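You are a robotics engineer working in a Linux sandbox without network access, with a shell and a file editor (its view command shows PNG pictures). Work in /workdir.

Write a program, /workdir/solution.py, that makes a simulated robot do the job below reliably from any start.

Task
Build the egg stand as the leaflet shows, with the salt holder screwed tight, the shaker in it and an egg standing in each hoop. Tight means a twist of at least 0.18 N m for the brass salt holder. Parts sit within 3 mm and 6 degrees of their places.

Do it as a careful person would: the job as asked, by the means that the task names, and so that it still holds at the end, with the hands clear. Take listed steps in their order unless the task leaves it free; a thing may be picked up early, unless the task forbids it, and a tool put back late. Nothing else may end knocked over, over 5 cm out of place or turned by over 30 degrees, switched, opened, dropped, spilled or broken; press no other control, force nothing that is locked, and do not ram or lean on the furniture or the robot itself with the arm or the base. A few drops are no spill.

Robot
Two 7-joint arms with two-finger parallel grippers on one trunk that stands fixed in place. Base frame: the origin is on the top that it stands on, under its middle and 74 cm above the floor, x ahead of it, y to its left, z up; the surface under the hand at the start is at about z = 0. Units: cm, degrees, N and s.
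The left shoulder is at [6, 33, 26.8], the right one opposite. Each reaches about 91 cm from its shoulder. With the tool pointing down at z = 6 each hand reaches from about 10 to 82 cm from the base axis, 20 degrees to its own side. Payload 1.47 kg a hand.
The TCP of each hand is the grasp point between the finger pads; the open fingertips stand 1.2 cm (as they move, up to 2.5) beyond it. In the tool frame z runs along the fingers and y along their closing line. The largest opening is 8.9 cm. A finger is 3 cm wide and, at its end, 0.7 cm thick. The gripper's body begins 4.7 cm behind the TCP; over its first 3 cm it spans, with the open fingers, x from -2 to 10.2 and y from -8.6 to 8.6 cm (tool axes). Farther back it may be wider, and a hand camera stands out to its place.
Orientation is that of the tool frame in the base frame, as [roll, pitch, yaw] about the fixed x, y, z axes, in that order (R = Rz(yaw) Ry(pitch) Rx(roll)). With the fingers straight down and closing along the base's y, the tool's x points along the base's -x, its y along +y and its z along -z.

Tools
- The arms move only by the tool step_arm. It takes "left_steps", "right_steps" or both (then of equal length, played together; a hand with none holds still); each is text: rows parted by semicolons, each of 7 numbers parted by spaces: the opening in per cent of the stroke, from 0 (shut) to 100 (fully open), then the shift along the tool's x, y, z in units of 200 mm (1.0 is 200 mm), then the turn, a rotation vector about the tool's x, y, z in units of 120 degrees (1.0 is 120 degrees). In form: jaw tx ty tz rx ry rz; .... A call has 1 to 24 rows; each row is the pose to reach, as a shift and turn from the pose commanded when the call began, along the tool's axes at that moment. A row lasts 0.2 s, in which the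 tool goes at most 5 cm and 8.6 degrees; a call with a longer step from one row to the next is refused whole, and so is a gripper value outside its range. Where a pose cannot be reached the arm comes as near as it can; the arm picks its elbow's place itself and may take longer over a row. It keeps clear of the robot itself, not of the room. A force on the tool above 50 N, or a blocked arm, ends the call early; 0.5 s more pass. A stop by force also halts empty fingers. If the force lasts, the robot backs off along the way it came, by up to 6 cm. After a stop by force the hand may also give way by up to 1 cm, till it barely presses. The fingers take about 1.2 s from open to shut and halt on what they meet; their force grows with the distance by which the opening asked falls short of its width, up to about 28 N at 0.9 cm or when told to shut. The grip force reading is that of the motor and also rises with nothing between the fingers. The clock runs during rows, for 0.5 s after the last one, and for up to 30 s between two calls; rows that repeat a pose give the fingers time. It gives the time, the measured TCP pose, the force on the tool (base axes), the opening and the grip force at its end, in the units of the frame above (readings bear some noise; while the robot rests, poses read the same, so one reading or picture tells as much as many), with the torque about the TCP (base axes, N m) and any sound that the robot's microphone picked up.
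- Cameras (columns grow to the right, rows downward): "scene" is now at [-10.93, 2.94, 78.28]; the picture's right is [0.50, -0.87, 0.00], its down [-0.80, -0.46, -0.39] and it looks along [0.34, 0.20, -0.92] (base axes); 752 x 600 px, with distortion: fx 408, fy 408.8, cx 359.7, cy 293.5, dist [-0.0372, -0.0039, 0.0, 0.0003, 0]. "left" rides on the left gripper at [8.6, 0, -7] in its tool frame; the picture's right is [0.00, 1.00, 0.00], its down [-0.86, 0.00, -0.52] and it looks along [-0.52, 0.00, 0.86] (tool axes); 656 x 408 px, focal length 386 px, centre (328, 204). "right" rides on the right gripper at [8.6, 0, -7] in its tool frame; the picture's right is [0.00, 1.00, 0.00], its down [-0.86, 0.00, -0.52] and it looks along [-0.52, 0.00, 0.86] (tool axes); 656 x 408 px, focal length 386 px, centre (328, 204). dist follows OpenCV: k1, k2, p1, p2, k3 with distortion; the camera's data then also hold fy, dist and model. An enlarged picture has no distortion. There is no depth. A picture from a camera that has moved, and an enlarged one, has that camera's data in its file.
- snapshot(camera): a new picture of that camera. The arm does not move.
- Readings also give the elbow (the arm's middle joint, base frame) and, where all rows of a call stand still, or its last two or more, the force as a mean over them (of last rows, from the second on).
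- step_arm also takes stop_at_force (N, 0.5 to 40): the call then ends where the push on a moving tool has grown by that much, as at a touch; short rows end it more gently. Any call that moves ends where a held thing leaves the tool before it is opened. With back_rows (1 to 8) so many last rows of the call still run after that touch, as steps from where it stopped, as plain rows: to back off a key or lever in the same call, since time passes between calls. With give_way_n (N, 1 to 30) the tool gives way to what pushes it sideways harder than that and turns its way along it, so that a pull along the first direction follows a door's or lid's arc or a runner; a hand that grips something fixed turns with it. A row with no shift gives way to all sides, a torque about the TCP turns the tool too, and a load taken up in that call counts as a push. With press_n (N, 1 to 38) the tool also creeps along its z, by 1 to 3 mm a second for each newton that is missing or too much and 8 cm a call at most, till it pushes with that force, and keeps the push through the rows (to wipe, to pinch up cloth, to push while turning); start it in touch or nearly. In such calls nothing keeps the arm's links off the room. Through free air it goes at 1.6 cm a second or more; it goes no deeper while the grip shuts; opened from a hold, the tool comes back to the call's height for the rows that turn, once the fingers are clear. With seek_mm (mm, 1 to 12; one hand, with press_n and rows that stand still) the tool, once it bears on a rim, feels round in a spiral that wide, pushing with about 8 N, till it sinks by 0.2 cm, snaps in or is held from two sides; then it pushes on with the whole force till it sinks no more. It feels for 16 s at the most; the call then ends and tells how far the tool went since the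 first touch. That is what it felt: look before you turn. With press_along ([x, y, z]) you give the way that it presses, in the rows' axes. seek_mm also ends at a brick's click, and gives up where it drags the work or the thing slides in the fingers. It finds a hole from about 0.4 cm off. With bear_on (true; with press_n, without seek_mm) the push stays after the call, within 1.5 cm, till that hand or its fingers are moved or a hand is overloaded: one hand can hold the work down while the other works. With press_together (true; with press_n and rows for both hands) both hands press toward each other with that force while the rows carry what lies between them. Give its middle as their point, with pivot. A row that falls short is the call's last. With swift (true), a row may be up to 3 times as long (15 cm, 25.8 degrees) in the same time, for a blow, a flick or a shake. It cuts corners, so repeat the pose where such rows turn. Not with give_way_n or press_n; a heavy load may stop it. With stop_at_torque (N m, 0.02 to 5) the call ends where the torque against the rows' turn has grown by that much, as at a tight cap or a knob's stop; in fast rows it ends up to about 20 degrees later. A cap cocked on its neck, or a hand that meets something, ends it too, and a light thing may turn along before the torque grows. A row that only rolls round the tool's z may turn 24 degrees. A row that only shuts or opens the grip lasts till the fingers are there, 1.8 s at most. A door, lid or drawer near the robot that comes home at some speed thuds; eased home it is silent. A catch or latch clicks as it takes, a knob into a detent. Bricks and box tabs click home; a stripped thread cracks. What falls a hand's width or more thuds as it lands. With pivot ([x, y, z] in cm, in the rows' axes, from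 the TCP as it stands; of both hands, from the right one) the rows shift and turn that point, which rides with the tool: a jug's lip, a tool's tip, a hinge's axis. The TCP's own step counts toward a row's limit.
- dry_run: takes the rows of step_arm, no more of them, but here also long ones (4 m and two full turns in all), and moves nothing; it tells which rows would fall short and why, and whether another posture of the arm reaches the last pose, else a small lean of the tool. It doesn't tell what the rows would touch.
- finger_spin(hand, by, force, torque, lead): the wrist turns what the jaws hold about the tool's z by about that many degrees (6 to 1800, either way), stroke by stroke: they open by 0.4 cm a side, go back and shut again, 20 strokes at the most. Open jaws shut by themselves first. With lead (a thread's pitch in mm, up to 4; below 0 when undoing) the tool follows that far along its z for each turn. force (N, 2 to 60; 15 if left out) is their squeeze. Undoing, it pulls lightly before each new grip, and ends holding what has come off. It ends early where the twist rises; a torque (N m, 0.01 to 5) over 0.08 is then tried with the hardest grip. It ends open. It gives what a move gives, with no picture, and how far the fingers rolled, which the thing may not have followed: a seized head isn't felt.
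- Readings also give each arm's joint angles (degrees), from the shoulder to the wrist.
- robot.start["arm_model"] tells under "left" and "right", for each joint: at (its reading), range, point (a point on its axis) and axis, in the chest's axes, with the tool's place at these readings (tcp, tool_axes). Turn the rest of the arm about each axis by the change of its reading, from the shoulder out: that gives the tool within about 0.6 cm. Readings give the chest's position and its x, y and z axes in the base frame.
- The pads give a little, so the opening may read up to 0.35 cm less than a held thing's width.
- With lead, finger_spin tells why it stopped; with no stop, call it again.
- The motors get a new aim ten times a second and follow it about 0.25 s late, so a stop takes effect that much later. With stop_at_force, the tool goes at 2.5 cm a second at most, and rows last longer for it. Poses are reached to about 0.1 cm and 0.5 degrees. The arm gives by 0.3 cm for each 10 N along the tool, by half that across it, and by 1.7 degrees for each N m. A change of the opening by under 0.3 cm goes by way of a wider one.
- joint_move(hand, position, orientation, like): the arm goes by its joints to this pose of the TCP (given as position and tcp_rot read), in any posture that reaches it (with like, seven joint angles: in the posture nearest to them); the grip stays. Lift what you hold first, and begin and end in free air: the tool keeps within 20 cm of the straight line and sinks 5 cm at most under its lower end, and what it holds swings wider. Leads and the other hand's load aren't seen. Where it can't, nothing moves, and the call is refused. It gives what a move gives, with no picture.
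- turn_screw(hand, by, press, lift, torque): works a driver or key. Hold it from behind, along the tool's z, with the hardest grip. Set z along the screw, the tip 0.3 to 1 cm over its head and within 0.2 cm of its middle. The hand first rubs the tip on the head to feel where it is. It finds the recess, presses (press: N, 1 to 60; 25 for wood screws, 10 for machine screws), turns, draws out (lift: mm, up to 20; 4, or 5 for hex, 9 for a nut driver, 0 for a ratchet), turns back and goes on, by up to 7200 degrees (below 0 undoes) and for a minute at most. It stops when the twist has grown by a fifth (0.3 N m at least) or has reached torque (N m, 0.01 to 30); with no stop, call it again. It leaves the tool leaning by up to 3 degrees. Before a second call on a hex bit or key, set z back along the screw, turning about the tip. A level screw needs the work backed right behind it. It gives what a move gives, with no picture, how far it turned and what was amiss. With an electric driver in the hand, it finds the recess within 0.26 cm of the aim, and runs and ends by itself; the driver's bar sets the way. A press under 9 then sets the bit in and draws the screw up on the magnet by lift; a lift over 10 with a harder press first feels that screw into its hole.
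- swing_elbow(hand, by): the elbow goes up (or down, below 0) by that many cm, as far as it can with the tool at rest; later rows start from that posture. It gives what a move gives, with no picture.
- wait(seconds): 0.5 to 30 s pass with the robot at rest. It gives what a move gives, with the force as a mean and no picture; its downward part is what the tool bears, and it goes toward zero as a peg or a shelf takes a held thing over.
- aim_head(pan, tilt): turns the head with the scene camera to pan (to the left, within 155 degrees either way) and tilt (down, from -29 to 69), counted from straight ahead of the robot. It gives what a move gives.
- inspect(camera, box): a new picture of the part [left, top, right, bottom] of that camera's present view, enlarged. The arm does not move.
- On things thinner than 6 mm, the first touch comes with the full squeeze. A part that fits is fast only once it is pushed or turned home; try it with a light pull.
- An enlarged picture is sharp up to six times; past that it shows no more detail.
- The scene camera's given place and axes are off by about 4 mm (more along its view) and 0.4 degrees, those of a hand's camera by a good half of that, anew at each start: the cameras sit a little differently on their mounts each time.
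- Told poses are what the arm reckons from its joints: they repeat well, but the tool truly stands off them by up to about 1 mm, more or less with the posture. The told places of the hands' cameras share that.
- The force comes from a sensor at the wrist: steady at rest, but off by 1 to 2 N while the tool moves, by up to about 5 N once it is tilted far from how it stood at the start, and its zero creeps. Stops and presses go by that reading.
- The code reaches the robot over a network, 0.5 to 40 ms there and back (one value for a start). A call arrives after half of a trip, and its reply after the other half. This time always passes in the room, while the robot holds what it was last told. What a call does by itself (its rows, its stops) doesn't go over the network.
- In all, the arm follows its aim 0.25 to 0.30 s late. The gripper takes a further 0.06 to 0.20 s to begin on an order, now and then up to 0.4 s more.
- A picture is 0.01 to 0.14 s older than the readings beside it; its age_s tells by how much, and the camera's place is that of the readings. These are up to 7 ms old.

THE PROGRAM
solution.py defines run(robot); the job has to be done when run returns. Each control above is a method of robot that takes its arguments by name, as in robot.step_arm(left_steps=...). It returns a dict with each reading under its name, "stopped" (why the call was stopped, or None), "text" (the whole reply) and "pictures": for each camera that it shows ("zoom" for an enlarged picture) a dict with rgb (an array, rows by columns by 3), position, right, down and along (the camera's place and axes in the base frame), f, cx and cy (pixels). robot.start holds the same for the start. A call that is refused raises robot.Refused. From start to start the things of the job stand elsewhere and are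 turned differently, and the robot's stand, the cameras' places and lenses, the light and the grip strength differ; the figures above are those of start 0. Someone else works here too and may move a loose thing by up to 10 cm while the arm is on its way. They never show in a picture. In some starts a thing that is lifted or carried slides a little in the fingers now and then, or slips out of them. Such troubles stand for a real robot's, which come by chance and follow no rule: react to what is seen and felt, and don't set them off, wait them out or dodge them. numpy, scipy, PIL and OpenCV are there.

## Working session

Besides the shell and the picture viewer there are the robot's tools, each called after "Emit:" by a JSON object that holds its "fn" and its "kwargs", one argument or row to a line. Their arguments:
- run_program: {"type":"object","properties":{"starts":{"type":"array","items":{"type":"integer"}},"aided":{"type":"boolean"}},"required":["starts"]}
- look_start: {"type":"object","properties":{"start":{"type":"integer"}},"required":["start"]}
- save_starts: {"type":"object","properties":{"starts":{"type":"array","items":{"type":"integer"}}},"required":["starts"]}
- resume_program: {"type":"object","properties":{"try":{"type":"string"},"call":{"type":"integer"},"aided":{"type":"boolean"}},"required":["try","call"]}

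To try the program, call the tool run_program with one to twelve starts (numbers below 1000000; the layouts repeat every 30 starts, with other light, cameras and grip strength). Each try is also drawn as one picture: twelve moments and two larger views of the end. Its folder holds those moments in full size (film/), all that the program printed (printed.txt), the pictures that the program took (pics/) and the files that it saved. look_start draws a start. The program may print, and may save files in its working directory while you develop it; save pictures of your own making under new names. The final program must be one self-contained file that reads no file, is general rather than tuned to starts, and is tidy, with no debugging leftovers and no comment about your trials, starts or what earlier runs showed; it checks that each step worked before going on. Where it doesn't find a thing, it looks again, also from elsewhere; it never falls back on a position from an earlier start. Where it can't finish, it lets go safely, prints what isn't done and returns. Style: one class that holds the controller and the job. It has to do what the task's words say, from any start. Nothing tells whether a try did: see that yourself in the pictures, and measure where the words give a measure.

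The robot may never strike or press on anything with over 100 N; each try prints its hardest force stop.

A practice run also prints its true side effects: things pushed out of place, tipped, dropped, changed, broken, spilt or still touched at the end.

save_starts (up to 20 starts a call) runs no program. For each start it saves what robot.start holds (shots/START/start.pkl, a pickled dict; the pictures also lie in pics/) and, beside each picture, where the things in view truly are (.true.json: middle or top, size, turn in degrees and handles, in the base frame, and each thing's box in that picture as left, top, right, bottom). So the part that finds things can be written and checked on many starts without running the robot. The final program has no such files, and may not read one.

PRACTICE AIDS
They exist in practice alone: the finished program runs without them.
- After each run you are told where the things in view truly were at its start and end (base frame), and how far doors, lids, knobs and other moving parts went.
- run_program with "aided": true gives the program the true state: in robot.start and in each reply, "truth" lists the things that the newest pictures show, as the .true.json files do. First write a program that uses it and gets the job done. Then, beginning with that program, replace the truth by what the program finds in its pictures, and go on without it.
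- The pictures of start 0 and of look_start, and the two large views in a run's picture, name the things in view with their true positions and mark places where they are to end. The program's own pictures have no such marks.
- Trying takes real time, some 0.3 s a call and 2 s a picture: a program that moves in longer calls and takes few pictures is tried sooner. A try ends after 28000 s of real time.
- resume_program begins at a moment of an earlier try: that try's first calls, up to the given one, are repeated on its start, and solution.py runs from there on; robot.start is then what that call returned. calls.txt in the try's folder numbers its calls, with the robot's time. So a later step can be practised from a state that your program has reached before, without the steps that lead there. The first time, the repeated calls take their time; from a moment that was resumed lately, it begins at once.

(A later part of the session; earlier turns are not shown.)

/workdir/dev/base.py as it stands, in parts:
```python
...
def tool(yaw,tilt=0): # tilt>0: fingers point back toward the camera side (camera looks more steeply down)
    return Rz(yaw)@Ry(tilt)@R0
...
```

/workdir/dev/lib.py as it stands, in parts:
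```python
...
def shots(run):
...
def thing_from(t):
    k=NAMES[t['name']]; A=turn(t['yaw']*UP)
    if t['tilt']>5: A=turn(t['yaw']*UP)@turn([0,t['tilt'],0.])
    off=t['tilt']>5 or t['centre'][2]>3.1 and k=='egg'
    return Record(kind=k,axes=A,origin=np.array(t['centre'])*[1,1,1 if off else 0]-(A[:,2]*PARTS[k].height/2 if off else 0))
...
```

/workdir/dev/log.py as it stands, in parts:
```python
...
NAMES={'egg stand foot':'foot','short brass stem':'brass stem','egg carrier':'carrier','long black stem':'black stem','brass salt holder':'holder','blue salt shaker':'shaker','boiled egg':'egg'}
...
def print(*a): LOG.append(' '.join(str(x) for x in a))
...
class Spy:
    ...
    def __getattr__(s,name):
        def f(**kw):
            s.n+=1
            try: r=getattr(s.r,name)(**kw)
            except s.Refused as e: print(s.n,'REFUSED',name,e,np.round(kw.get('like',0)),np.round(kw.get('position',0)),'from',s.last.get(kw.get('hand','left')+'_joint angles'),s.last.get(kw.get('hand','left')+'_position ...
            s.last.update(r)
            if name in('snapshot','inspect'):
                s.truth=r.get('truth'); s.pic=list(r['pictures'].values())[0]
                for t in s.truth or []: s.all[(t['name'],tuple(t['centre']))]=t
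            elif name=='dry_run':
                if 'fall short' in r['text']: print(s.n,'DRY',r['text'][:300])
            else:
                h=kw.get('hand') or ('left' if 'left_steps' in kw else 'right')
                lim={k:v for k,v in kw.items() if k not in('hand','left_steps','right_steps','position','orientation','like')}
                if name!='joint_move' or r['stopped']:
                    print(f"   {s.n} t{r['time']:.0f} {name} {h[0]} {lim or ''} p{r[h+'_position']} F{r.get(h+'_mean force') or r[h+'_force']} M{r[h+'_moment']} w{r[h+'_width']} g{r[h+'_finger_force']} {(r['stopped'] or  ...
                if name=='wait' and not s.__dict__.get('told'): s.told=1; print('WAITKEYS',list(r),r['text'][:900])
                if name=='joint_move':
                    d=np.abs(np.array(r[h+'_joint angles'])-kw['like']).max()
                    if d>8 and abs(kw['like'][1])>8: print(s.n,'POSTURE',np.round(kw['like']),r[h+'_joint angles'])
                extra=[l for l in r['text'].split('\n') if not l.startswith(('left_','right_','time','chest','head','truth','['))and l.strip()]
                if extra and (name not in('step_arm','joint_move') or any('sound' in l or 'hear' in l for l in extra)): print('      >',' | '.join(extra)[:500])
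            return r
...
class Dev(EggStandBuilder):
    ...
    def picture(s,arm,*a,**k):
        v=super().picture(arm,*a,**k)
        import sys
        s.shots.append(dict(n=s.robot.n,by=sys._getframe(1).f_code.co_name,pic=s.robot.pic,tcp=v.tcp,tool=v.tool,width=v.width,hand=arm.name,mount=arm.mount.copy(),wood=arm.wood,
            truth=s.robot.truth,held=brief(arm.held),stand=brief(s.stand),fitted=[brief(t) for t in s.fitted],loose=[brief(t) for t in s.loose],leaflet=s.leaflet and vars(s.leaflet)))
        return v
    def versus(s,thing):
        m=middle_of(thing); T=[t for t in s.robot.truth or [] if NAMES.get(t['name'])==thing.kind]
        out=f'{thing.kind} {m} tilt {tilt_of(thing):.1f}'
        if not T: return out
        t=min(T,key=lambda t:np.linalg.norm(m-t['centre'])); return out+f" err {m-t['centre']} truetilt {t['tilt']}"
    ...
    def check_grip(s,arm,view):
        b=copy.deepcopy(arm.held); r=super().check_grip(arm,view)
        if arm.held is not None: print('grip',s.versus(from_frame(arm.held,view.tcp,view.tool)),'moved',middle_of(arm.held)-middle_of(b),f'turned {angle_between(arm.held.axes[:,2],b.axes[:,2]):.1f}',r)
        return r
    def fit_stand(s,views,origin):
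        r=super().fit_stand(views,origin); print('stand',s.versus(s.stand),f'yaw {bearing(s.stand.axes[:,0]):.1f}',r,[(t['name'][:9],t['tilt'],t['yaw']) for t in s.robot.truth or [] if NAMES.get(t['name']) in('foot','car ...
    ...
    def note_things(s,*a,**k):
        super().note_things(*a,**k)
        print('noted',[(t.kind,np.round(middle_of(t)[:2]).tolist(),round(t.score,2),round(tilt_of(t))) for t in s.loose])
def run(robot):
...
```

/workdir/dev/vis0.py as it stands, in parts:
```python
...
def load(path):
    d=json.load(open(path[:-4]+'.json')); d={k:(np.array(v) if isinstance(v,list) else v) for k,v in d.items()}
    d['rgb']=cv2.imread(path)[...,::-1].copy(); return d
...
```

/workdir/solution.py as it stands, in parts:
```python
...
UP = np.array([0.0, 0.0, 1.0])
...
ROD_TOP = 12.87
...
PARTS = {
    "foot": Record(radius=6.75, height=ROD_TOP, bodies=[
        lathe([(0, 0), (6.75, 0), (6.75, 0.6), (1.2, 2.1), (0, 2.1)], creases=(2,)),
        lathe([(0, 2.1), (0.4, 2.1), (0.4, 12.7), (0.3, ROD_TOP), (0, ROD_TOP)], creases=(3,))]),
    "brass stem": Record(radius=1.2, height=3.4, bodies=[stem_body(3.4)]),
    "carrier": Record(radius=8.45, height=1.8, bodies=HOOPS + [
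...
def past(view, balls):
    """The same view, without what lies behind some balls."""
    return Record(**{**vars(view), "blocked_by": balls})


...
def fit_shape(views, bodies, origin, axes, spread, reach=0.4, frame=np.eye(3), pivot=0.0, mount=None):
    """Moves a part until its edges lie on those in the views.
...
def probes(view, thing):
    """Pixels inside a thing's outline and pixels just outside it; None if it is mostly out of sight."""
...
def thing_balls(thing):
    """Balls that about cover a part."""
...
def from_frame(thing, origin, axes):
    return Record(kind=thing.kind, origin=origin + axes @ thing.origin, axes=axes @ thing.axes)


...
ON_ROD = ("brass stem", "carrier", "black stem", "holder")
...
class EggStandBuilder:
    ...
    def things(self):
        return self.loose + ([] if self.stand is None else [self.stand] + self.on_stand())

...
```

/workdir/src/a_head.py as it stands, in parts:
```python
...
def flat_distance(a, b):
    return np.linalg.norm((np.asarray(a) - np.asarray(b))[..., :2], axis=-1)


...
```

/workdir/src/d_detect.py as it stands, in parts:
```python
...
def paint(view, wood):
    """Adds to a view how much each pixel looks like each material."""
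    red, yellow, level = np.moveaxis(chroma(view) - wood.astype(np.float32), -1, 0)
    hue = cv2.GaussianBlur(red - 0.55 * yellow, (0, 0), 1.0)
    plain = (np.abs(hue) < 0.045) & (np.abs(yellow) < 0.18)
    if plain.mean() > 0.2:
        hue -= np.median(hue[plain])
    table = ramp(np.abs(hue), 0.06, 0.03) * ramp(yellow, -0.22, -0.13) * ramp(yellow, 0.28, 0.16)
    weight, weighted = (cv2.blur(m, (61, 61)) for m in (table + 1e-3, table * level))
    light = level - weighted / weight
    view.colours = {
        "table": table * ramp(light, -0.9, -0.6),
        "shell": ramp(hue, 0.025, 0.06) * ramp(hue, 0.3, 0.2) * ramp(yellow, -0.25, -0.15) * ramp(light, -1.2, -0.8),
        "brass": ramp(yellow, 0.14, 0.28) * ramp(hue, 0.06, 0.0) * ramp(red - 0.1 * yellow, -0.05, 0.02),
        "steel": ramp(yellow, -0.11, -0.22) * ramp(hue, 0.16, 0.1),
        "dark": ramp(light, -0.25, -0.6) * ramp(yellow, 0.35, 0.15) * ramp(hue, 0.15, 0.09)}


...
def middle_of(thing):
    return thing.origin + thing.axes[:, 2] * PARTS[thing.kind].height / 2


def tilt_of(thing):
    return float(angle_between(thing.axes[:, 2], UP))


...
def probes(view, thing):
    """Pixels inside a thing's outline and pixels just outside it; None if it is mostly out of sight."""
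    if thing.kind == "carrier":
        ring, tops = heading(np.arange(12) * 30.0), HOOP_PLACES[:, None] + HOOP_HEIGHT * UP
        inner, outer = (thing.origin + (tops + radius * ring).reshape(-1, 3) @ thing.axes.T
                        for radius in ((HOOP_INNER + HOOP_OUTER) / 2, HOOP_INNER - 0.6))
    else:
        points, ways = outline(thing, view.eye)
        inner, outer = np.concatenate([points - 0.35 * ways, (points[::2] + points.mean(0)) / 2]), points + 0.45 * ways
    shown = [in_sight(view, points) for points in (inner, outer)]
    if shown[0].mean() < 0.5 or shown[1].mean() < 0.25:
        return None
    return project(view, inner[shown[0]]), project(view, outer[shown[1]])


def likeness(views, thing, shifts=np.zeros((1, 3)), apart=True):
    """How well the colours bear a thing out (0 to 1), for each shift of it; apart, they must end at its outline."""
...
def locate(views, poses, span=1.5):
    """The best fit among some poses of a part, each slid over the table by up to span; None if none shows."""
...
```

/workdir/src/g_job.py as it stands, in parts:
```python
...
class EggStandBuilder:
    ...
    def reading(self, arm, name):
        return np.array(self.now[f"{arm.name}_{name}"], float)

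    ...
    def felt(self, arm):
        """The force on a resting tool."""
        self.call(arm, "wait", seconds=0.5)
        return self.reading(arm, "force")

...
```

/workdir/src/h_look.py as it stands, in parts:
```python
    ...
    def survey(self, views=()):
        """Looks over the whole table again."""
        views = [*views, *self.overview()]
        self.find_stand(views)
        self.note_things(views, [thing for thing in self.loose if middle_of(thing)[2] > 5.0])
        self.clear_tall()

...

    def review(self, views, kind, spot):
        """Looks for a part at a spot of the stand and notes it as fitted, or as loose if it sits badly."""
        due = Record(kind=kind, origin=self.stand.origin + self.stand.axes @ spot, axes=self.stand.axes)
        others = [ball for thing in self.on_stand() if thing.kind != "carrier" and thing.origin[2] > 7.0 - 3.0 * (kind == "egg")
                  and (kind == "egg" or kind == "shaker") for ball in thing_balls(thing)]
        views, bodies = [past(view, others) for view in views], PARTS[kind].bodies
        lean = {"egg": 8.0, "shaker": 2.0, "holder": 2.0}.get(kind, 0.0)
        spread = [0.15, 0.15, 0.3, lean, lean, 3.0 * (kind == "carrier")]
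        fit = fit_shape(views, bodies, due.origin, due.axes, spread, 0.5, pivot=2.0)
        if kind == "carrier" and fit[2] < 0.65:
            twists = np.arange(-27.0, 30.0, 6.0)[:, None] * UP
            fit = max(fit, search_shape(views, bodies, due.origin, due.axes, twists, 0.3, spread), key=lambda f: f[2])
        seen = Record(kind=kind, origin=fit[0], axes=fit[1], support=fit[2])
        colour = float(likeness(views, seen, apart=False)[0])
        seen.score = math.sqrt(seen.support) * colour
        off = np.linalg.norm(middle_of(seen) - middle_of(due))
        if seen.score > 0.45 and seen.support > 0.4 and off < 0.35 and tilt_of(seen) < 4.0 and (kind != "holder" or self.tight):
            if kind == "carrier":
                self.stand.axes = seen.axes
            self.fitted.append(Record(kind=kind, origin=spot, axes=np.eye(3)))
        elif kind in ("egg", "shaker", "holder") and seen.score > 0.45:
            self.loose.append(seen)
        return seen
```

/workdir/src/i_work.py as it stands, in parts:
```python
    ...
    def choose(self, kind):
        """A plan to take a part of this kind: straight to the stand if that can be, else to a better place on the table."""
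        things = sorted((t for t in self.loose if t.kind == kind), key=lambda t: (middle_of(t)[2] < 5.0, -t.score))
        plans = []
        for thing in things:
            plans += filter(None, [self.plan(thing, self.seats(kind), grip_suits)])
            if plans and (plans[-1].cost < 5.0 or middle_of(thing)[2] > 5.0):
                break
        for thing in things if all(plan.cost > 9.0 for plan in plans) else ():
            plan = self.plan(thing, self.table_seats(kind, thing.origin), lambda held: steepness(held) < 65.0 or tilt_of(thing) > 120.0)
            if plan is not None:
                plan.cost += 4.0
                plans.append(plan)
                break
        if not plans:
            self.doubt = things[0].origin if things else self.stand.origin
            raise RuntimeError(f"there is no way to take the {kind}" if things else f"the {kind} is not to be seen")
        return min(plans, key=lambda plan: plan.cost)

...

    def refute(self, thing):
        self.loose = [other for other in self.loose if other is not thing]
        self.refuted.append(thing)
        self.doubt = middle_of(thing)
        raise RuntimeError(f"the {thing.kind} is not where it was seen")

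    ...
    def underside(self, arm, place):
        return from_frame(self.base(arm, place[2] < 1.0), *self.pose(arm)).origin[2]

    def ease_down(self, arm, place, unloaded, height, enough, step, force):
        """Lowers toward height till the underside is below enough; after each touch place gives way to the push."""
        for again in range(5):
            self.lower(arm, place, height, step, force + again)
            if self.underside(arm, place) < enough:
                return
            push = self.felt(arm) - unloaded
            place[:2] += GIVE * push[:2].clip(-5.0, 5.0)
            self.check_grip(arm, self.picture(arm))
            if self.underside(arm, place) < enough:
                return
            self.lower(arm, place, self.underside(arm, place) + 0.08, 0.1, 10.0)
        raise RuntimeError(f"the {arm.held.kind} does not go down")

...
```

View /workdir/view/a.png

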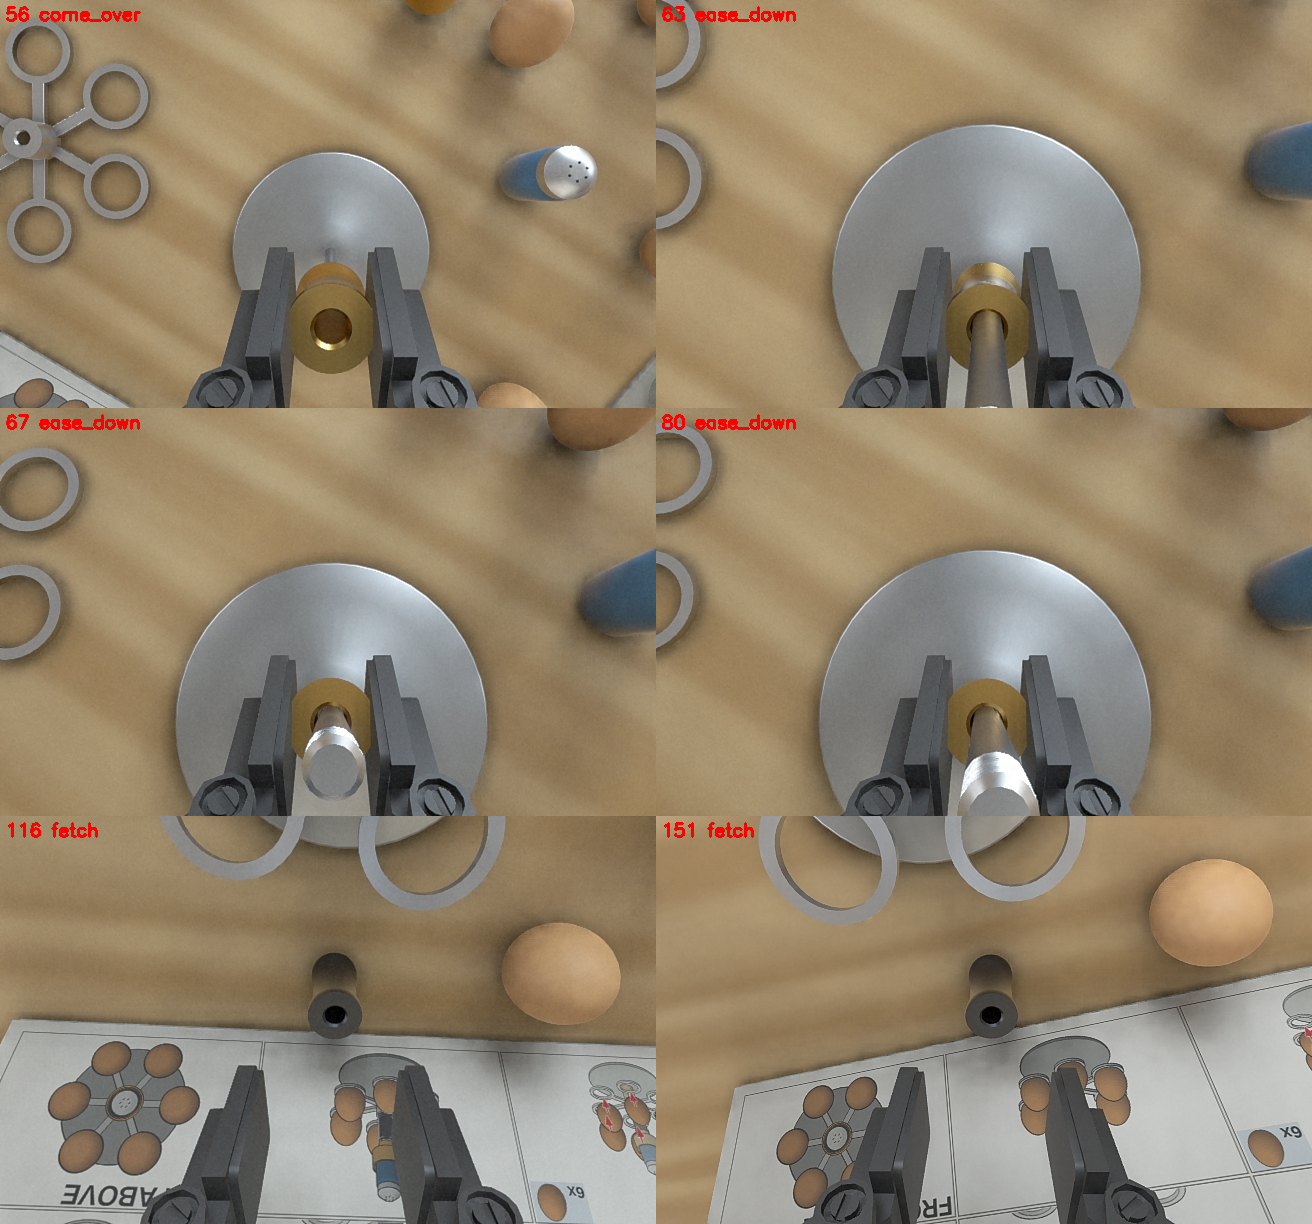

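```bash
cd /workdir && python3 - <<'E'
import re
def sub(f,a,b,n=1):
    s=open(f).read(); assert s.count(a)>=1,(f,a); open(f,'w').write(s.replace(a,b) if n==0 else s.replace(a,b,n))
sub('src/g_job.py','return self.reading(arm, "force")','return self.reading(arm, "mean force")')
sub('src/d_detect.py','    weight, weighted = (cv2.blur(m, (61, 61)) for m in (table + 1e-3, table * level))\n','    window = (int(7.4 * view.f / view.eye[2]),) * 2\n    weight, weighted = (cv2.blur(m, window) for m in (table + 1e-3, table * level))\n')
sub('src/d_detect.py','if shown[0].mean() < 0.5 or shown[1].mean() < 0.25:','if shown[0].mean() < (0.2 if len(view.blocked_by) else 0.5) or shown[1].mean() < 0.2:')
sub('dev/log.py',"h=kw.get('hand') or ('left' if 'left_steps' in kw else 'right')","h=s.h=kw.get('hand') or ('left' if 'left_steps' in kw else 'right' if 'right_steps' in kw else s.h)")
sub('dev/log.py',"                if name=='wait' and not s.__dict__.get('told'): s.told=1; print('WAITKEYS',list(r),r['text'][:900])\n","")
sub('dev/log.py',"[(t.kind,np.round(middle_of(t)[:2]).tolist(),round(t.score,2),round(tilt_of(t))) for t in s.loose]","' | '.join(f'{t.kind[:5]} {middle_of(t)[0]:.0f},{middle_of(t)[1]:.0f} {t.score:.2f}'+(f' t{tilt_of(t):.0f}' if tilt_of(t)>1 else '') for t in s.loose)")
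E
cat > dev/t9.py <<'E'
# close-up scores of things about to be picked
exec(open('/workdir/dev/lib.py').read())
for run in sys.argv[1:]:
  for v in shots(run):
    if v.d.by!='fetch': continue
    paint(v,v.d.wood)
    T=[t for t in v.d.truth if t['name'] in NAMES and NAMES[t['name']]!='foot' and t['centre'][2]<3.5]
    t=min(T,key=lambda t:flat_distance(t['centre'],v.tcp)); th=thing_from(t)
    s=locate([v],[th])
    print(run,v.d.n,th.kind,None if s is None else f'sup {s.support:.2f} like {likeness([v],s)[0]:.2f} inside {likeness([v],s,apart=False)[0]:.2f} score {s.score:.2f}')
E
python3 dev/t9.py 013_start22 013_start11
```

```text
013_start22 44 brass stem sup 0.90 like 0.95 inside 0.95 score 0.90
013_start22 89 carrier sup 0.88 like 1.00 inside 1.00 score 0.94
013_start22 116 black stem sup 0.86 like 0.71 inside 0.71 score 0.66
013_start22 151 black stem sup 0.84 like 0.74 inside 0.74 score 0.68
013_start22 182 black stem sup 0.79 like 0.77 inside 0.78 score 0.68
013_start22 207 holder sup 0.89 like 1.00 inside 1.00 score 0.94
013_start22 233 shaker sup 0.97 like 0.97 inside 0.97 score 0.95
013_start22 404 egg sup 0.95 like 0.96 inside 0.98 score 0.94
013_start11 42 brass stem sup 0.88 like 0.91 inside 0.91 score 0.86
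013_start11 67 carrier sup 0.91 like 1.00 inside 1.00 score 0.95
013_start11 93 black stem sup 0.75 like 0.83 inside 0.84 score 0.72
013_start11 118 holder sup 0.91 like 1.00 inside 1.00 score 0.95
013_start11 142 shaker sup 0.90 like 0.91 inside 0.91 score 0.86
```

```bash
cd /workdir && python3 - <<'E'
def sub(f,a,b,n=1):
    s=open(f).read(); assert s.count(a)>=1,(f,a); open(f,'w').write(s.replace(a,b) if n==0 else s.replace(a,b,n))
sub('src/h_look.py','''    def review(self, views, kind, spot):''','''    def check_height(self, arm, view):
        """Finds how high a held part is that the rod keeps from moving any other way."""
        held = from_frame(arm.held, view.tcp, view.tool)
        fit = fit_shape([view], PARTS[held.kind].bodies, held.origin, held.axes, [0.03, 0.03, 0.3, 0, 0, 0], 0.3)
        if fit[2] > 0.5:
            arm.held.origin = arm.held.origin + (fit[0][2] - held.origin[2]) * view.tool[2]

    def review(self, views, kind, spot):''')
sub('src/i_work.py','''            self.check_grip(arm, self.picture(arm))
            if self.underside(arm, place) < enough:
                return
            self.lower''','''            threaded = arm.held.kind in ON_ROD and place[2] > 1.0 and self.underside(arm, place) < ROD_TOP - 0.3
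            (self.check_height if threaded else self.check_grip)(arm, self.picture(arm))
            if self.underside(arm, place) < enough:
                return
            self.lower''')
sub('src/i_work.py','''        if not plans:
            self.doubt = things[0].origin if things else self.stand.origin
            raise RuntimeError(f"there is no way to take the {kind}" if things else f"the {kind} is not to be seen")
''','''        if not things:
            self.survey()
            raise RuntimeError(f"the {kind} was not to be seen")
        if not plans:
            self.refute(things[0], "can't be taken where it was seen")
''')
sub('src/i_work.py','def refute(self, thing):','def refute(self, thing, why="is not where it was seen"):')
sub('src/i_work.py','''f"the {thing.kind} is not where it was seen")''','''f"the {thing.kind} {why}")''')
sub('dev/log.py',"    def fit_stand(s,views,origin):","""    def check_height(s,arm,view):
        b=copy.deepcopy(arm.held); super().check_height(arm,view); print('HEIGHT',s.versus(from_frame(arm.held,view.tcp,view.tool)),'moved',middle_of(arm.held)-middle_of(b))
    def fit_stand(s,views,origin):""")
E
cat src/*.py dev/log.py > solution.py && python3 -c "import solution"
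cat > dev/t10.py <<'E'
exec(open('/workdir/dev/lib.py').read())
for run in sys.argv[1:]:
  for v in shots(run):
    if len(v.d.fitted)!=4 or v.d.held or v.d.by not in('confirm','clear_picture'): continue
    paint(v,v.d.wood); st=v.d.stand
    on=[from_frame(t,st.origin,st.axes) for t in v.d.fitted]
    others=[b for t in on if t.origin[2]>7 for b in thing_balls(t)]
    w=past(v,others); due=Record(kind='shaker',origin=st.origin+13.7*UP,axes=st.axes)
    p=probes(w,due)
    print(run,v.d.n,None if p is None else len(p[0]),likeness([w],due,apart=False))
E
python3 dev/t10.py 013_start11 | head
```

```text
013_start11 163 22 [0.924]
013_start11 165 21 [0.918]
013_start11 167 22 [0.957]
013_start11 169 20 [0.947]
013_start11 171 20 [0.93]
013_start11 173 20 [0.901]
013_start11 175 21 [0.995]
```

Emit:
{"fn": "run_program", "kwargs": {
  "starts": [0,1,2,3,5,7],
  "aided": true
}}

```text
start 0: the program ran to its end; ended at 965 s after 483 calls; force stops 0; side effects: none; picture: runs/014_start0/film.png
truly, at the start (base frame, cm): egg stand foot middle [24.3, 9.6, 6.5], turned -88.0 degrees; short brass stem middle [12.3, 9.5, 1.7], turned -12.0 degrees; egg carrier middle [24.4, -9.0, 0.9], turned 178.0 degrees; long black stem middle [6.5, 10.5, 2.3], turned -70.0 degrees; blue salt shaker middle [11.2, -2.1, 3.2], turned -179.0 degrees; boiled egg middle [20.5, 20.8, 2.9], turned 166.0 degrees; boiled egg middle [-1.3, 18.8, 2.9], turned 107.0 degrees; boiled egg middle [10.5, 19.4, 2.9], turned 129.0 degrees; brass salt holder middle [9.8, -12.1, 1.8], turned -61.0 degrees; egg stand leaflet middle [48.7, 18.8, 13.3], turned -91.0 degrees; pulp egg flat middle [22.0, 38.0, 0.9], turned -90.0 degrees
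truly, at the end (base frame, cm): egg stand foot middle [24.2, 9.7, 6.5], turned -87.0 degrees; short brass stem middle [24.2, 9.7, 3.9], turned -21.0 degrees; egg carrier middle [24.2, 9.7, 6.5], turned -146.0 degrees; long black stem middle [24.2, 9.7, 9.7], turned -78.0 degrees; blue salt shaker middle [24.1, 9.6, 16.8], turned -159.0 degrees; boiled egg middle [29.7, 6.9, 7.7], turned 154.0 degrees; boiled egg middle [24.6, 3.5, 7.7], turned -141.0 degrees; boiled egg middle [18.6, 12.4, 7.7], turned 93.0 degrees; boiled egg middle [29.4, 13.1, 7.7], turned -147.0 degrees; boiled egg middle [19.0, 6.3, 7.7], turned -9.0 degrees; boiled egg middle [23.8, 15.9, 7.7], turned -81.0 degrees; brass salt holder middle [24.2, 9.7, 13.8], turned 71.0 degrees; peg board middle [16.0, -63.5, 1.0], turned -90.0 degrees; beer tap leaflet middle [51.9, -66.0, 13.3], turned -90.0 degrees
The egg stand is built.

start 1: the program ran to its end; ended at 702 s after 364 calls; force stops 0; side effects: none; picture: runs/014_start1/film.png
truly, at the start (base frame, cm): egg stand foot middle [28.9, 16.0, 6.5], turned -85.0 degrees; short brass stem middle [15.6, -0.7, 1.7], turned -99.0 degrees; egg carrier middle [37.5, -5.5, 0.9], turned -49.0 degrees; long black stem middle [7.5, -13.0, 2.3], turned -62.0 degrees; boiled egg middle [26.9, 28.6, 2.9], turned 53.0 degrees; boiled egg middle [49.0, 42.9, 2.9], turned -109.0 degrees; boiled egg middle [46.5, 52.6, 2.9], turned 23.0 degrees; boiled egg middle [43.2, 16.8, 2.9], turned 66.0 degrees; boiled egg middle [46.4, 25.4, 2.9], turned -52.0 degrees; brass salt holder middle [14.0, 24.2, 1.8], turned -141.0 degrees; egg stand leaflet middle [61.5, 16.2, 13.3], turned -91.0 degrees; pulp egg flat middle [32.0, 43.0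, 0.9], turned -90.0 degrees; yellow scrap tray middle [43.0, -26.0, 1.3], turned -90.0 degrees; worn brown seal middle [33.0, -29.0, 0.4], turned -90.0 degrees
truly, at the end (base frame, cm): egg stand foot middle [28.9, 15.9, 6.5], turned -85.0 degrees; short brass stem middle [28.9, 15.9, 3.9], turned -67.0 degrees; egg carrier middle [28.9, 15.9, 6.5], turned -7.0 degrees; long black stem middle [28.9, 15.9, 9.7], turned -87.0 degrees; blue salt shaker middle [28.9, 15.9, 16.8], turned -120.0 degrees; boiled egg middle [32.6, 20.8, 7.7], turned 39.0 degrees; boiled egg middle [22.7, 16.6, 7.7], turned -166.0 degrees; boiled egg middle [26.5, 21.6, 7.7], turned -13.0 degrees; boiled egg middle [25.1, 11.0, 7.7], turned 143.0 degrees; boiled egg middle [35.0, 15.1, 7.7], turned 30.0 degrees; boiled egg middle [31.2, 10.1, 7.7], turned -117.0 degrees; brass salt holder middle [28.9, 15.9, 13.8], turned -139.0 degrees; peg board middle [26.0, -58.5, 1.0], turned -90.0 degrees; clear globe middle [23.0, -101.0, 4.6], turned -90.0 degrees
The egg stand is built.

start 2: the program ran to its end; ended at 659 s after 341 calls; force stops 0; side effects: none; picture: runs/014_start2/film.png
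truly, at the start (base frame, cm): egg stand foot middle [35.0, 18.4, 6.5], turned -78.0 degrees; short brass stem middle [48.0, 6.8, 1.7], turned -31.0 degrees; egg carrier middle [28.5, -2.3, 0.9], turned -87.0 degrees; long black stem middle [18.2, -18.8, 2.3], turned 149.0 degrees; blue salt shaker middle [13.3, 7.3, 3.2], turned 174.0 degrees; boiled egg middle [18.4, 31.8, 2.9], turned -156.0 degrees; boiled egg middle [17.0, 18.0, 2.9], turned 64.0 degrees; boiled egg middle [36.2, 31.6, 2.9], turned 100.0 degrees; boiled egg middle [53.0, 45.2, 2.9], turned -150.0 degrees; brass salt holder middle [27.1, -18.7, 1.8], turned -99.0 degrees; egg stand leaflet middle [61.9, 17.0, 13.3], turned -90.0 degrees; pulp egg flat middle [32.0, 43.0, 0.9], turned -90.0 degrees; yellow scrap tray middle [43.0, -26.0, 1.3], turned -90.0 degrees
truly, at the end (base frame, cm): egg stand foot middle [35.0, 18.4, 6.5], turned -78.0 degrees; short brass stem middle [35.0, 18.4, 3.9], turned 23.0 degrees; egg carrier middle [35.0, 18.4, 6.5], turned -52.0 degrees; long black stem middle [35.0, 18.4, 9.7], turned -48.0 degrees; blue salt shaker middle [35.0, 18.3, 16.8], turned -82.0 degrees; boiled egg middle [28.8, 17.6, 7.7], turned 27.0 degrees; boiled egg middle [38.8, 13.5, 7.7], turned 176.0 degrees; boiled egg middle [32.6, 12.7, 7.7], turned 32.0 degrees; boiled egg middle [31.1, 23.3, 7.7], turned 105.0 degrees; boiled egg middle [41.1, 19.3, 7.7], turned -58.0 degrees; boiled egg middle [37.3, 24.2, 7.7], turned 158.0 degrees; brass salt holder middle [35.0, 18.4, 13.8], turned -107.0 degrees; peg board middle [26.0, -58.5, 1.0], turned -90.0 degrees; clear globe middle [23.0, -101.0, 4.6], turned -90.0 degrees
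The egg stand is built.

start 3: the program ran to its end; ended at 711 s after 375 calls; force stops 0; side effects: none; picture: runs/014_start3/film.png
truly, at the start (base frame, cm): egg stand foot middle [34.8, -2.8, 6.5], turned -90.0 degrees; egg carrier middle [39.3, -21.3, 0.9], turned 94.0 degrees; long black stem middle [27.2, -37.6, 2.3], turned -148.0 degrees; blue salt shaker middle [29.0, 11.1, 3.2], turned 97.0 degrees; boiled egg middle [9.7, 10.9, 2.9], turned -64.0 degrees; boiled egg middle [38.0, 9.4, 2.9], turned -108.0 degrees; boiled egg middle [15.5, 27.3, 2.9], turned -157.0 degrees; boiled egg middle [45.2, 11.9, 2.9], turned 2.0 degrees; boiled egg middle [46.3, -0.1, 2.9], turned 160.0 degrees; egg stand leaflet middle [61.6, -5.2, 13.3], turned -90.0 degrees; pulp egg flat middle [32.0, 23.0, 0.9], turned -90.0 degrees; yellow scrap tray middle [43.0, -46.0, 1.3], turned -90.0 degrees; worn brown seal middle [33.0, -49.0, 0.4], turned -90.0 degrees; new red seal middle [25.0, -49.0, 0.4], turned -90.0 degrees
truly, at the end (base frame, cm): egg stand foot middle [34.8, -2.7, 6.5], turned -90.0 degrees; short brass stem middle [34.8, -2.7, 3.9], turned -55.0 degrees; egg carrier middle [34.7, -2.7, 6.5], turned 134.0 degrees; long black stem middle [34.7, -2.7, 9.7], turned 172.0 degrees; blue salt shaker middle [34.8, -2.7, 16.8], turned 137.0 degrees; boiled egg middle [33.0, -8.6, 7.7], turned -101.0 degrees; boiled egg middle [40.8, -1.2, 7.7], turned 163.0 degrees; boiled egg middle [28.7, -4.2, 7.7], turned -143.0 degrees; boiled egg middle [30.5, 1.8, 7.7], turned 2.0 degrees; boiled egg middle [39.0, -7.2, 7.7], turned -16.0 degrees; boiled egg middle [36.5, 3.3, 7.7], turned 146.0 degrees; brass salt holder middle [34.8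, -2.7, 13.8], turned -34.0 degrees; peg board middle [26.0, -78.5, 1.0], turned -90.0 degrees
The egg stand is built.

start 5: the program ran to its end; ended at 727 s after 402 calls; force stops 0; side effects: none; picture: runs/014_start5/film.png
truly, at the start (base frame, cm): egg stand foot middle [34.1, -5.7, 6.5], turned 166.0 degrees; short brass stem middle [8.8, -20.9, 1.7], turned -7.0 degrees; egg carrier middle [40.3, -26.0, 0.9], turned 80.0 degrees; long black stem middle [17.5, 3.4, 2.3], turned 66.0 degrees; blue salt shaker middle [40.3, 11.1, 3.2], turned 62.0 degrees; boiled egg middle [57.8, 40.8, 2.2], turned -52.0 degrees; boiled egg middle [17.0, -4.9, 2.9], turned 155.0 degrees; boiled egg middle [32.6, 34.9, 2.9], turned 0.0 degrees; boiled egg middle [5.0, 16.6, 2.9], turned -164.0 degrees; boiled egg middle [47.4, 4.5, 2.9], turned 131.0 degrees; boiled egg middle [23.2, 10.6, 2.9], turned -19.0 degrees; brass salt holder middle [24.3, -19.6, 1.8], turned -176.0 degrees; pulp egg flat middle [33.2, 22.8, 0.9], turned -95.0 degrees; egg stand leaflet middle [61.9, -3.0, 13.3], turned -90.0 degrees; yellow scrap tray middle [43.0, -46.0, 1.3], turned -90.0 degrees; worn brown seal middle [33.0, -49.0, 0.4], turned -90.0 degrees
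truly, at the end (base frame, cm): egg stand foot middle [34.1, -5.7, 6.5], turned 166.0 degrees; short brass stem middle [34.0, -5.7, 3.9], turned -8.0 degrees; egg carrier middle [34.1, -5.7, 6.5], turned 135.0 degrees; long black stem middle [34.0, -5.7, 9.7], turned 101.0 degrees; blue salt shaker middle [34.1, -5.7, 16.8], turned 59.0 degrees; boiled egg middle [29.7, -1.3, 7.7], turned -36.0 degrees; boiled egg middle [32.5, -11.7, 7.7], turned 127.0 degrees; boiled egg middle [40.0, -4.0, 7.7], turned 13.0 degrees; boiled egg middle [35.7, 0.3, 7.7], turned -33.0 degrees; boiled egg middle [38.5, -10.1, 7.7], turned -151.0 degrees; boiled egg middle [28.1, -7.3, 7.7], turned -147.0 degrees; brass salt holder middle [34.1, -5.7, 13.8], turned -167.0 degrees; peg board middle [26.0, -78.5, 1.0], turned -90.0 degrees
The egg stand is built.

start 7: the program ran to its end; ended at 723 s after 389 calls; force stops 0; side effects: none; picture: runs/014_start7/film.png
truly, at the start (base frame, cm): egg stand foot middle [31.8, 0.0, 6.5], turned 114.0 degrees; short brass stem middle [26.9, 14.5, 1.7], turned 71.0 degrees; egg carrier middle [31.6, -20.0, 0.9], turned -8.0 degrees; long black stem middle [18.4, -15.8, 2.3], turned -45.0 degrees; blue salt shaker middle [46.0, 4.3, 3.2], turned -62.0 degrees; boiled egg middle [43.5, 20.2, 2.9], turned -33.0 degrees; boiled egg middle [35.7, 34.0, 3.0], turned 4.0 degrees; boiled egg middle [16.4, 32.1, 2.9], turned 33.0 degrees; boiled egg middle [45.7, 43.9, 2.9], turned -91.0 degrees; boiled egg middle [47.8, 31.8, 2.9], turned -76.0 degrees; brass salt holder middle [19.4, 14.9, 1.8], turned -175.0 degrees; pulp egg flat middle [32.1, 33.1, 0.9], turned -90.0 degrees; yellow scrap tray middle [43.0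, -36.0, 1.3], turned -90.0 degrees; worn brown seal middle [33.0, -39.0, 0.4], turned -90.0 degrees; beer tap leaflet middle [61.9, -71.0, 13.3], turned -90.0 degrees; egg stand leaflet middle [61.9, 7.0, 13.3], turned -90.0 degrees
truly, at the end (base frame, cm): egg stand foot middle [31.7, -0.1, 6.5], turned 114.0 degrees; short brass stem middle [31.8, 0.0, 3.9], turned 7.0 degrees; egg carrier middle [31.7, 0.0, 6.5], turned -30.0 degrees; long black stem middle [31.7, -0.1, 9.7], turned -24.0 degrees; blue salt shaker middle [31.7, 0.0, 16.8], turned -34.0 degrees; boiled egg middle [31.7, -6.2, 7.7], turned -8.0 degrees; boiled egg middle [26.3, -3.1, 7.7], turned -22.0 degrees; boiled egg middle [37.1, -3.1, 7.7], turned 113.0 degrees; boiled egg middle [31.8, 6.2, 7.7], turned 99.0 degrees; boiled egg middle [37.1, 3.1, 7.7], turned 37.0 degrees; boiled egg middle [26.4, 3.1, 7.7], turned -124.0 degrees; brass salt holder middle [31.7, -0.1, 13.8], turned 139.0 degrees; peg board middle [26.0, -68.5, 1.0], turned -90.0 degrees
Setback: the fingers did not close on the egg.
The egg stand is built.
```

```bash
cd /workdir && cat > dev/sum.py <<'E'
import sys,glob,re,pickle,numpy as np
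for d in sorted(sum([glob.glob(f'/workdir/runs/{a}*') for a in sys.argv[1:]],[])):
    try: L=open(d+'/log.txt').read().split('\n')
    except FileNotFoundError: continue
    out=[]; kind=''
    for l in L:
        if l.startswith('PICK'):
            kind=l.split('[')[0][5:].strip(); c=float(re.search(r'cost ([\d.]+)',l)[1])
            if c>6: out.append(re.sub(r' q \[.*\]','',l))
        elif l.startswith(('Setback','Giving','Not fit','LOOK','STUDY','SIGHT','REVIEW-BAD','HEIGHT','Traceback','CARRY None')) or 'REFUSED' in l[:14] or 'DRY' in l[:9] or ('CARRY' in l and 'table' in l): out.append(l[:170])
        elif l.startswith('grip'):
            m=np.array(re.search(r'moved \[(.*?)\]',l)[1].split(),float); e=re.search(r'err \[(.*?)\]',l); t=float(re.search(r'turned ([\d.]+)',l)[1])
            tt=re.search(r'tilt ([\d.]+) err.*truetilt (\d+)',l)
            if np.abs(m).max()>0.25 or t>3 or l.endswith('False') or (e and np.abs(np.array(e[1].split(),float)).max()>0.32) or (tt and abs(float(tt[1])-float(tt[2]))>3): out.append(l[:170])
        elif l.startswith(('sight','review')):
            if float(re.search(r'score ([\d.]+)',l)[1])<0.56 or l.startswith('sight False'): out.append(l[:170])
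        elif l.startswith('stand'):
            e=re.search(r'err \[(.*?)\]',l)
            if ' False ' in l or (e and np.abs(np.array(e[1].split(),float)).max()>0.35): out.append(l[:170])
        elif l.startswith('   ') and ('stopped' in l or 'left the tool' in l) and not re.search(r"force': [23]\.0",l) and 'finger_spin' not in l: out.append(kind+' '+l.strip()[:150])
        elif l.startswith('      >') and ('sound' in l or 'hear' in l): out.append(kind+' '+l.strip()[:150])
    S=pickle.load(open(d+'/shots.pkl','rb')); last={}
    for s in S[-4:]:
        for t in s['truth'] or []:
            if t['centre'][2]>3.6: last[t['name'][-6:],round(t['centre'][0]/2),round(t['centre'][1]/2)]=t['tilt']
    roll=sum(float(x) for l in L for x in re.findall(r'fingers rolled: ([\d.]+)',l))
    print('==',d.split('/')[-1],L[-2][:40],'roll',roll,'tilts',[v for k,v in last.items() if 'egg' in k[0]],'other',max([v for k,v in last.items() if 'egg' not in k[0] and 'aflet' not in k[0]],default=None),'noway',sum(l.startswith('NO WAY') for l in L))
    for l in out[:int(__import__('os').environ.get('N',14))]: print('  ',re.sub(r' +',' ',l))
E
python3 dev/sum.py 014
```

```text
== 014_start0 end t 965.3 cpu 155.103700997 roll 1763.0 tilts [1, 1, 0, 1, 3, 2] other 0 noway 11
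   grip carrier [24.58 8.93 16.33] tilt 0.9 err [-0.12 0.13 0.03] truetilt 1 moved [-0.08 0.02 0.5 ] turned 1.0 True
   black stem 109 t197 step_arm l {'stop_at_force': 6.0} p[24.41, 9.26, 17.09] F[0.3, -0.3, 0.1] M[0.02, 0.04, 0.0] w2.22 g16.3 stopped in row 13 (left hand): the f
   black stem 113 t200 step_arm l {'stop_at_force': 7.0} p[24.43, 9.28, 17.14] F[-0.4, -0.3, -0.3] M[0.03, -0.06, -0.02] w2.22 g16.5 stopped in row 6 (left hand): t
   black stem 119 t207 step_arm l {'stop_at_force': 7.0} p[24.34, 9.43, 15.99] F[0.2, -0.2, -0.2] M[0.02, 0.04, -0.01] w2.22 g16.2 stopped in row 4 (left hand): the
   HEIGHT black stem [24.17 9.72 13.86] tilt 0.2 err [-0.13 0.22 -0.04] truetilt 2 moved [-0. 0. -0.]
   black stem 123 t211 step_arm l {'stop_at_force': 8.0} p[24.31, 9.44, 14.29] F[0.3, 0.7, -0.6] M[-0.07, -0.02, 0.0] w2.18 g15.0 stopped in row 7 (left hand): the 
   HEIGHT black stem [24.15 9.71 12.13] tilt 0.2 err [-0.15 0.21 -0.07] truetilt 2 moved [ 0. -0. 0.02]
   HEIGHT black stem [24.21 9.63 10.36] tilt 0.3 err [-0.09 0.13 -0.04] truetilt 2 moved [-0.02 0. -0.09]
   HEIGHT black stem [24.21 9.65 10.39] tilt 0.2 err [-0.09 0.15 -0.01] truetilt 2 moved [0.01 0. 0.03]
   black stem 136 t224 step_arm l {'stop_at_force': 4.0} p[24.37, 9.38, 11.79] F[0.7, -1.2, 0.4] M[-0.03, -0.07, -0.01] w2.11 g14.1 stopped in row 14 (left hand): t
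   holder > fingers rolled: 323.0 | strokes: 5 | stopped: the twist at the wrist rose to the torque asked for
   grip egg [33.12 16.05 14.5 ] tilt 21.4 err [-0.18 0.15 0.1 ] truetilt 1 moved [-0.23 -0.2 0.07] turned 21.4 True
   grip egg [28.63 17.61 14.01] tilt 0.4 err [-0.17 0.11 0.11] truetilt 21 moved [0.38 0.03 0.07] turned 0.2 True
   grip egg [23.58 16. 9.09] tilt 0.3 err [-0.22 0.1 0.09] truetilt 21 moved [-0.06 -0.02 0.04] turned 0.1 True
== 014_start1 end t 702.5 cpu 74.273875315 roll 1450.0 tilts [1, 2, 2, 1, 1, 3] other 0 noway 1
   grip carrier [28.83 16.13 13.95] tilt 0.4 err [0.03 0.13 0.05] truetilt 0 moved [0.02 0. 0.44] turned 0.4 True
   black stem 111 t208 step_arm l {'stop_at_force': 7.0} p[29.5, 15.45, 15.86] F[-0.9, 0.7, 0.1] M[-0.04, -0.11, -0.02] w2.26 g21.7 stopped in row 3 (left hand): th
   HEIGHT black stem [28.95 16.04 13.92] tilt 0.2 err [0.05 0.14 0.02] truetilt 0 moved [ 0. -0. 0.01]
   black stem 115 t211 step_arm l {'stop_at_force': 8.0} p[29.51, 15.46, 15.89] F[-1.2, 0.2, 1.2] M[0.01, -0.13, -0.05] w2.26 g22.3 stopped in row 3 (left hand): th
   HEIGHT black stem [28.96 16.06 13.95] tilt 0.2 err [0.06 0.16 0.05] truetilt 0 moved [-0.01 0. -0.02]
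   PICK holder [13.97 24.48 -0.01] right cost 7.4 tilt -30 yaw 78 cpu 1.3 call 124
   PICK holder [13.97 24.48 -0.01] right cost 7.5 tilt -30 yaw -252 cpu 1.4 call 127
   CARRY [30. -2.75 0. ] table tilt -30 yaw -202 call 144
   holder > fingers rolled: 10.0 | strokes: 2 | stopped: the twist at the wrist rose to the torque asked for
   PICK egg [46.54 52.82 -0.03] left cost 6.2 tilt 45 yaw -232 cpu 6.0 call 271
   PICK egg [49.01 43.07 -0. ] left cost 6.1 tilt 15 yaw -71 cpu 3.0 call 302
   PICK egg [22.6 54.87 -0. ] left cost 7.6 tilt -15 yaw -124 cpu 1.1 call 328
== 014_start2 end t 658.6 cpu 62.929566708 roll 1450.0 tilts [3, 1, 0, 1, 2, 2] other 0 noway 3
   carrier 87 t160 step_arm l {'stop_at_force': 7.0} p[35.18, 18.15, 15.06] F[0.4, 0.2, -1.6] M[-0.03, 0.02, 0.0] w2.41 g28.1 stopped in row 4 (left hand): the f
   HEIGHT carrier [35.26 18.25 12.49] tilt 0.1 err [ 0.16 -0.05 -0.01] truetilt 2 moved [0. 0. 0.]
   review 1 carrier [35.22 18.11 6.69] tilt 0.0 err [ 0.22 -0.29 0.19] truetilt 0 sup 0.42 score 0.45
   grip black stem [35.69 17.05 18.11] tilt 0.4 err [ 0.19 -0.15 0.01] truetilt 0 moved [-0.33 0.12 -0.06] turned 0.1 True
   holder > fingers rolled: 10.0 | strokes: 2 | stopped: the twist at the wrist rose to the torque asked for
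   grip egg [42.94 24.94 14.02] tilt 3.9 err [ 0.14 -0.06 -0.08] truetilt 1 moved [0.44 0.06 0.25] turned 4.0 True
   PICK egg [17.36 48.88 -0.01] right cost 7.4 tilt 60 yaw -82 cpu 1.1 call 300
   PICK egg [17.36 48.88 -0.01] right cost 7.7 tilt 45 yaw -52 cpu 1.3 call 301
   PICK egg [17.36 48.88 -0.01] left cost 8.1 tilt 60 yaw 83 cpu 1.2 call 302
== 014_start3 end t 711.5 cpu 71.453944682 roll 1450.0 tilts [1, 1, 1, 1, 0, 1] other 0 noway 0
   HEIGHT brass stem [34.78 -2.9 4.47] tilt 0.3 err [ 0.08 -0.2 -0.03] truetilt 0 moved [ 0.01 -0. 0.02]
   HEIGHT brass stem [34.76 -2.89 4.41] tilt 0.1 err [ 0.06 -0.19 0.01] truetilt 0 moved [ 0. -0. 0.01]
   brass stem 70 t141 step_arm l {'stop_at_force': 4.0} p[34.58, -3.54, 5.7] F[-0.1, 0.2, 0.4] M[-0.03, 0.0, -0.02] w2.28 g24.9 stopped in row 11 (left hand): the f
   holder > fingers rolled: 10.0 | strokes: 2 | stopped: the twist at the wrist rose to the torque asked for
   grip egg [45.6 -0.22 14.17] tilt 1.4 err [-0. -0.12 0.07] truetilt 0 moved [0.01 0.11 0.26] turned 1.2 True
   grip egg [32.84 -8.88 8.79] tilt 4.8 err [ 0.04 -0.08 0.09] truetilt 1 moved [-0.29 0.06 0.15] turned 5.0 True
   REVIEW-BAD 1 egg [32.95 -8.77 7.75] tilt 4.3 err [-0.05 -0.07 0.05] truetilt 4 sup 0.96 score 0.97
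   REVIEW-BAD 3 egg [32.95 -8.79 7.74] tilt 4.2 err [-0.05 -0.09 0.04] truetilt 4 sup 0.88 score 0.83
   STUDY egg [32.99 -8.77 7.73] tilt 4.2 err [-0.01 -0.07 0.03] truetilt 4 score 0.68
== 014_start5 end t 726.6 cpu 74.979518521 roll 1451.0 tilts [2, 2, 3, 1, 2, 2] other 0 noway 0
   grip brass stem [33.89 -5.94 15.21] tilt 6.1 err [-0.11 -0.14 0.01] truetilt 0 moved [ 0.14 -0.04 0.08] turned 6.1 True
   brass stem 60 t120 step_arm l {'stop_at_force': 6.0} p[34.95, -5.5, 16.49] F[0.5, 0.3, 0.3] M[-0.05, 0.09, 0.03] w2.13 g11.1 stopped in row 10 (left hand): the f
   grip brass stem [34.04 -5.85 14.61] tilt 0.2 err [-0.16 -0.15 -0.09] truetilt 6 moved [ 0.01 0.01 -0. ] turned 0.1 True
   brass stem 64 t124 step_arm l {'stop_at_force': 7.0} p[34.98, -5.51, 16.46] F[0.0, 0.8, 0.1] M[-0.08, 0.07, 0.05] w2.13 g11.5 stopped in row 6 (left hand): the f
   grip brass stem [34.06 -5.86 14.59] tilt 0.2 err [-0.14 -0.16 -0.01] truetilt 5 moved [0. 0. 0.] turned 0.1 True
   brass stem 70 t130 step_arm l {'stop_at_force': 7.0} p[34.89, -5.49, 15.11] F[-0.7, 0.4, 0.0] M[-0.07, 0.13, 0.04] w2.13 g11.6 stopped in row 4 (left hand): the 
   HEIGHT brass stem [33.96 -5.75 13.18] tilt 0.2 err [-0.14 -0.15 -0.12] truetilt 1 moved [0. 0. 0.]
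   brass stem 74 t134 step_arm l {'stop_at_force': 8.0} p[34.86, -5.54, 15.07] F[0.1, 1.1, -0.8] M[-0.06, 0.06, 0.04] w2.13 g11.3 stopped in row 3 (left hand): the 
   HEIGHT brass stem [33.95 -5.88 13.18] tilt 0.1 err [-0.15 -0.18 -0.12] truetilt 1 moved [0. 0. 0.]
   holder 157 t241 step_arm l {'stop_at_force': 4.0} p[34.12, -5.63, 16.32] F[0.0, 1.9, 0.5] M[-0.05, 0.03, 0.01] w4.08 g17.0 stopped in row 5 (left hand): the 
   holder > fingers rolled: 11.0 | strokes: 2 | stopped: the twist at the wrist rose to the torque asked for
   STUDY egg [57.71 40.7 2.21] tilt 92.7 err [-0.09 -0.1 0.01] truetilt 93 score 0.86
   review 1 egg [29.7 -1.38 7.71] tilt 1.2 err [ 0. -0.08 0.01] truetilt 2 sup 0.90 score 0.46
   REVIEW-BAD 4 egg [40.04 -4.26 7.7 ] tilt 5.6 err [ 0.04 -0.16 0. ] truetilt 4 sup 0.92 score 0.93
== 014_start7 end t 723.1 cpu 66.970192922 roll 1451.0 tilts [2, 3, 1, 2, 3, 4] other 0 noway 0
   review 1 black stem [31.78 -0.17 9.77] tilt 0.0 err [ 0.08 -0.17 0.07] truetilt 0 sup 0.77 score 0.52
   PICK holder [19.56 14.7 -0. ] right cost 7.3 tilt 15 yaw -153 cpu 2.6 call 120
   CARRY [24.25 17. 0. ] table tilt 15 yaw -180 call 138
   holder 171 t276 step_arm r {'stop_at_force': 4.0} p[31.85, -0.08, 16.31] F[-1.0, 1.3, -2.8] M[-0.04, -0.07, 0.02] w4.05 g27.5 stopped in row 5 (right hand): 
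   holder > fingers rolled: 11.0 | strokes: 2 | stopped: the twist at the wrist rose to the torque asked for
   sight True egg [36.09 34.21 2.86] tilt 0.0 err [ 0.39 0.21 -0.14] truetilt 40 sup 0.40 score 0.47
   Setback: the fingers did not close on the egg.
   LOOK AGAIN [36.09 34.21 2.86] call 332
   sight False egg [36.85 33.09 2.99] tilt 36.9 err [ 0.15 -0.11 -0.01] truetilt 39 sup 0.93 score 0.91
   STUDY egg [36.86 33.14 3.05] tilt 40.3 err [ 0.16 -0.06 0.05] truetilt 39 score 0.84
```

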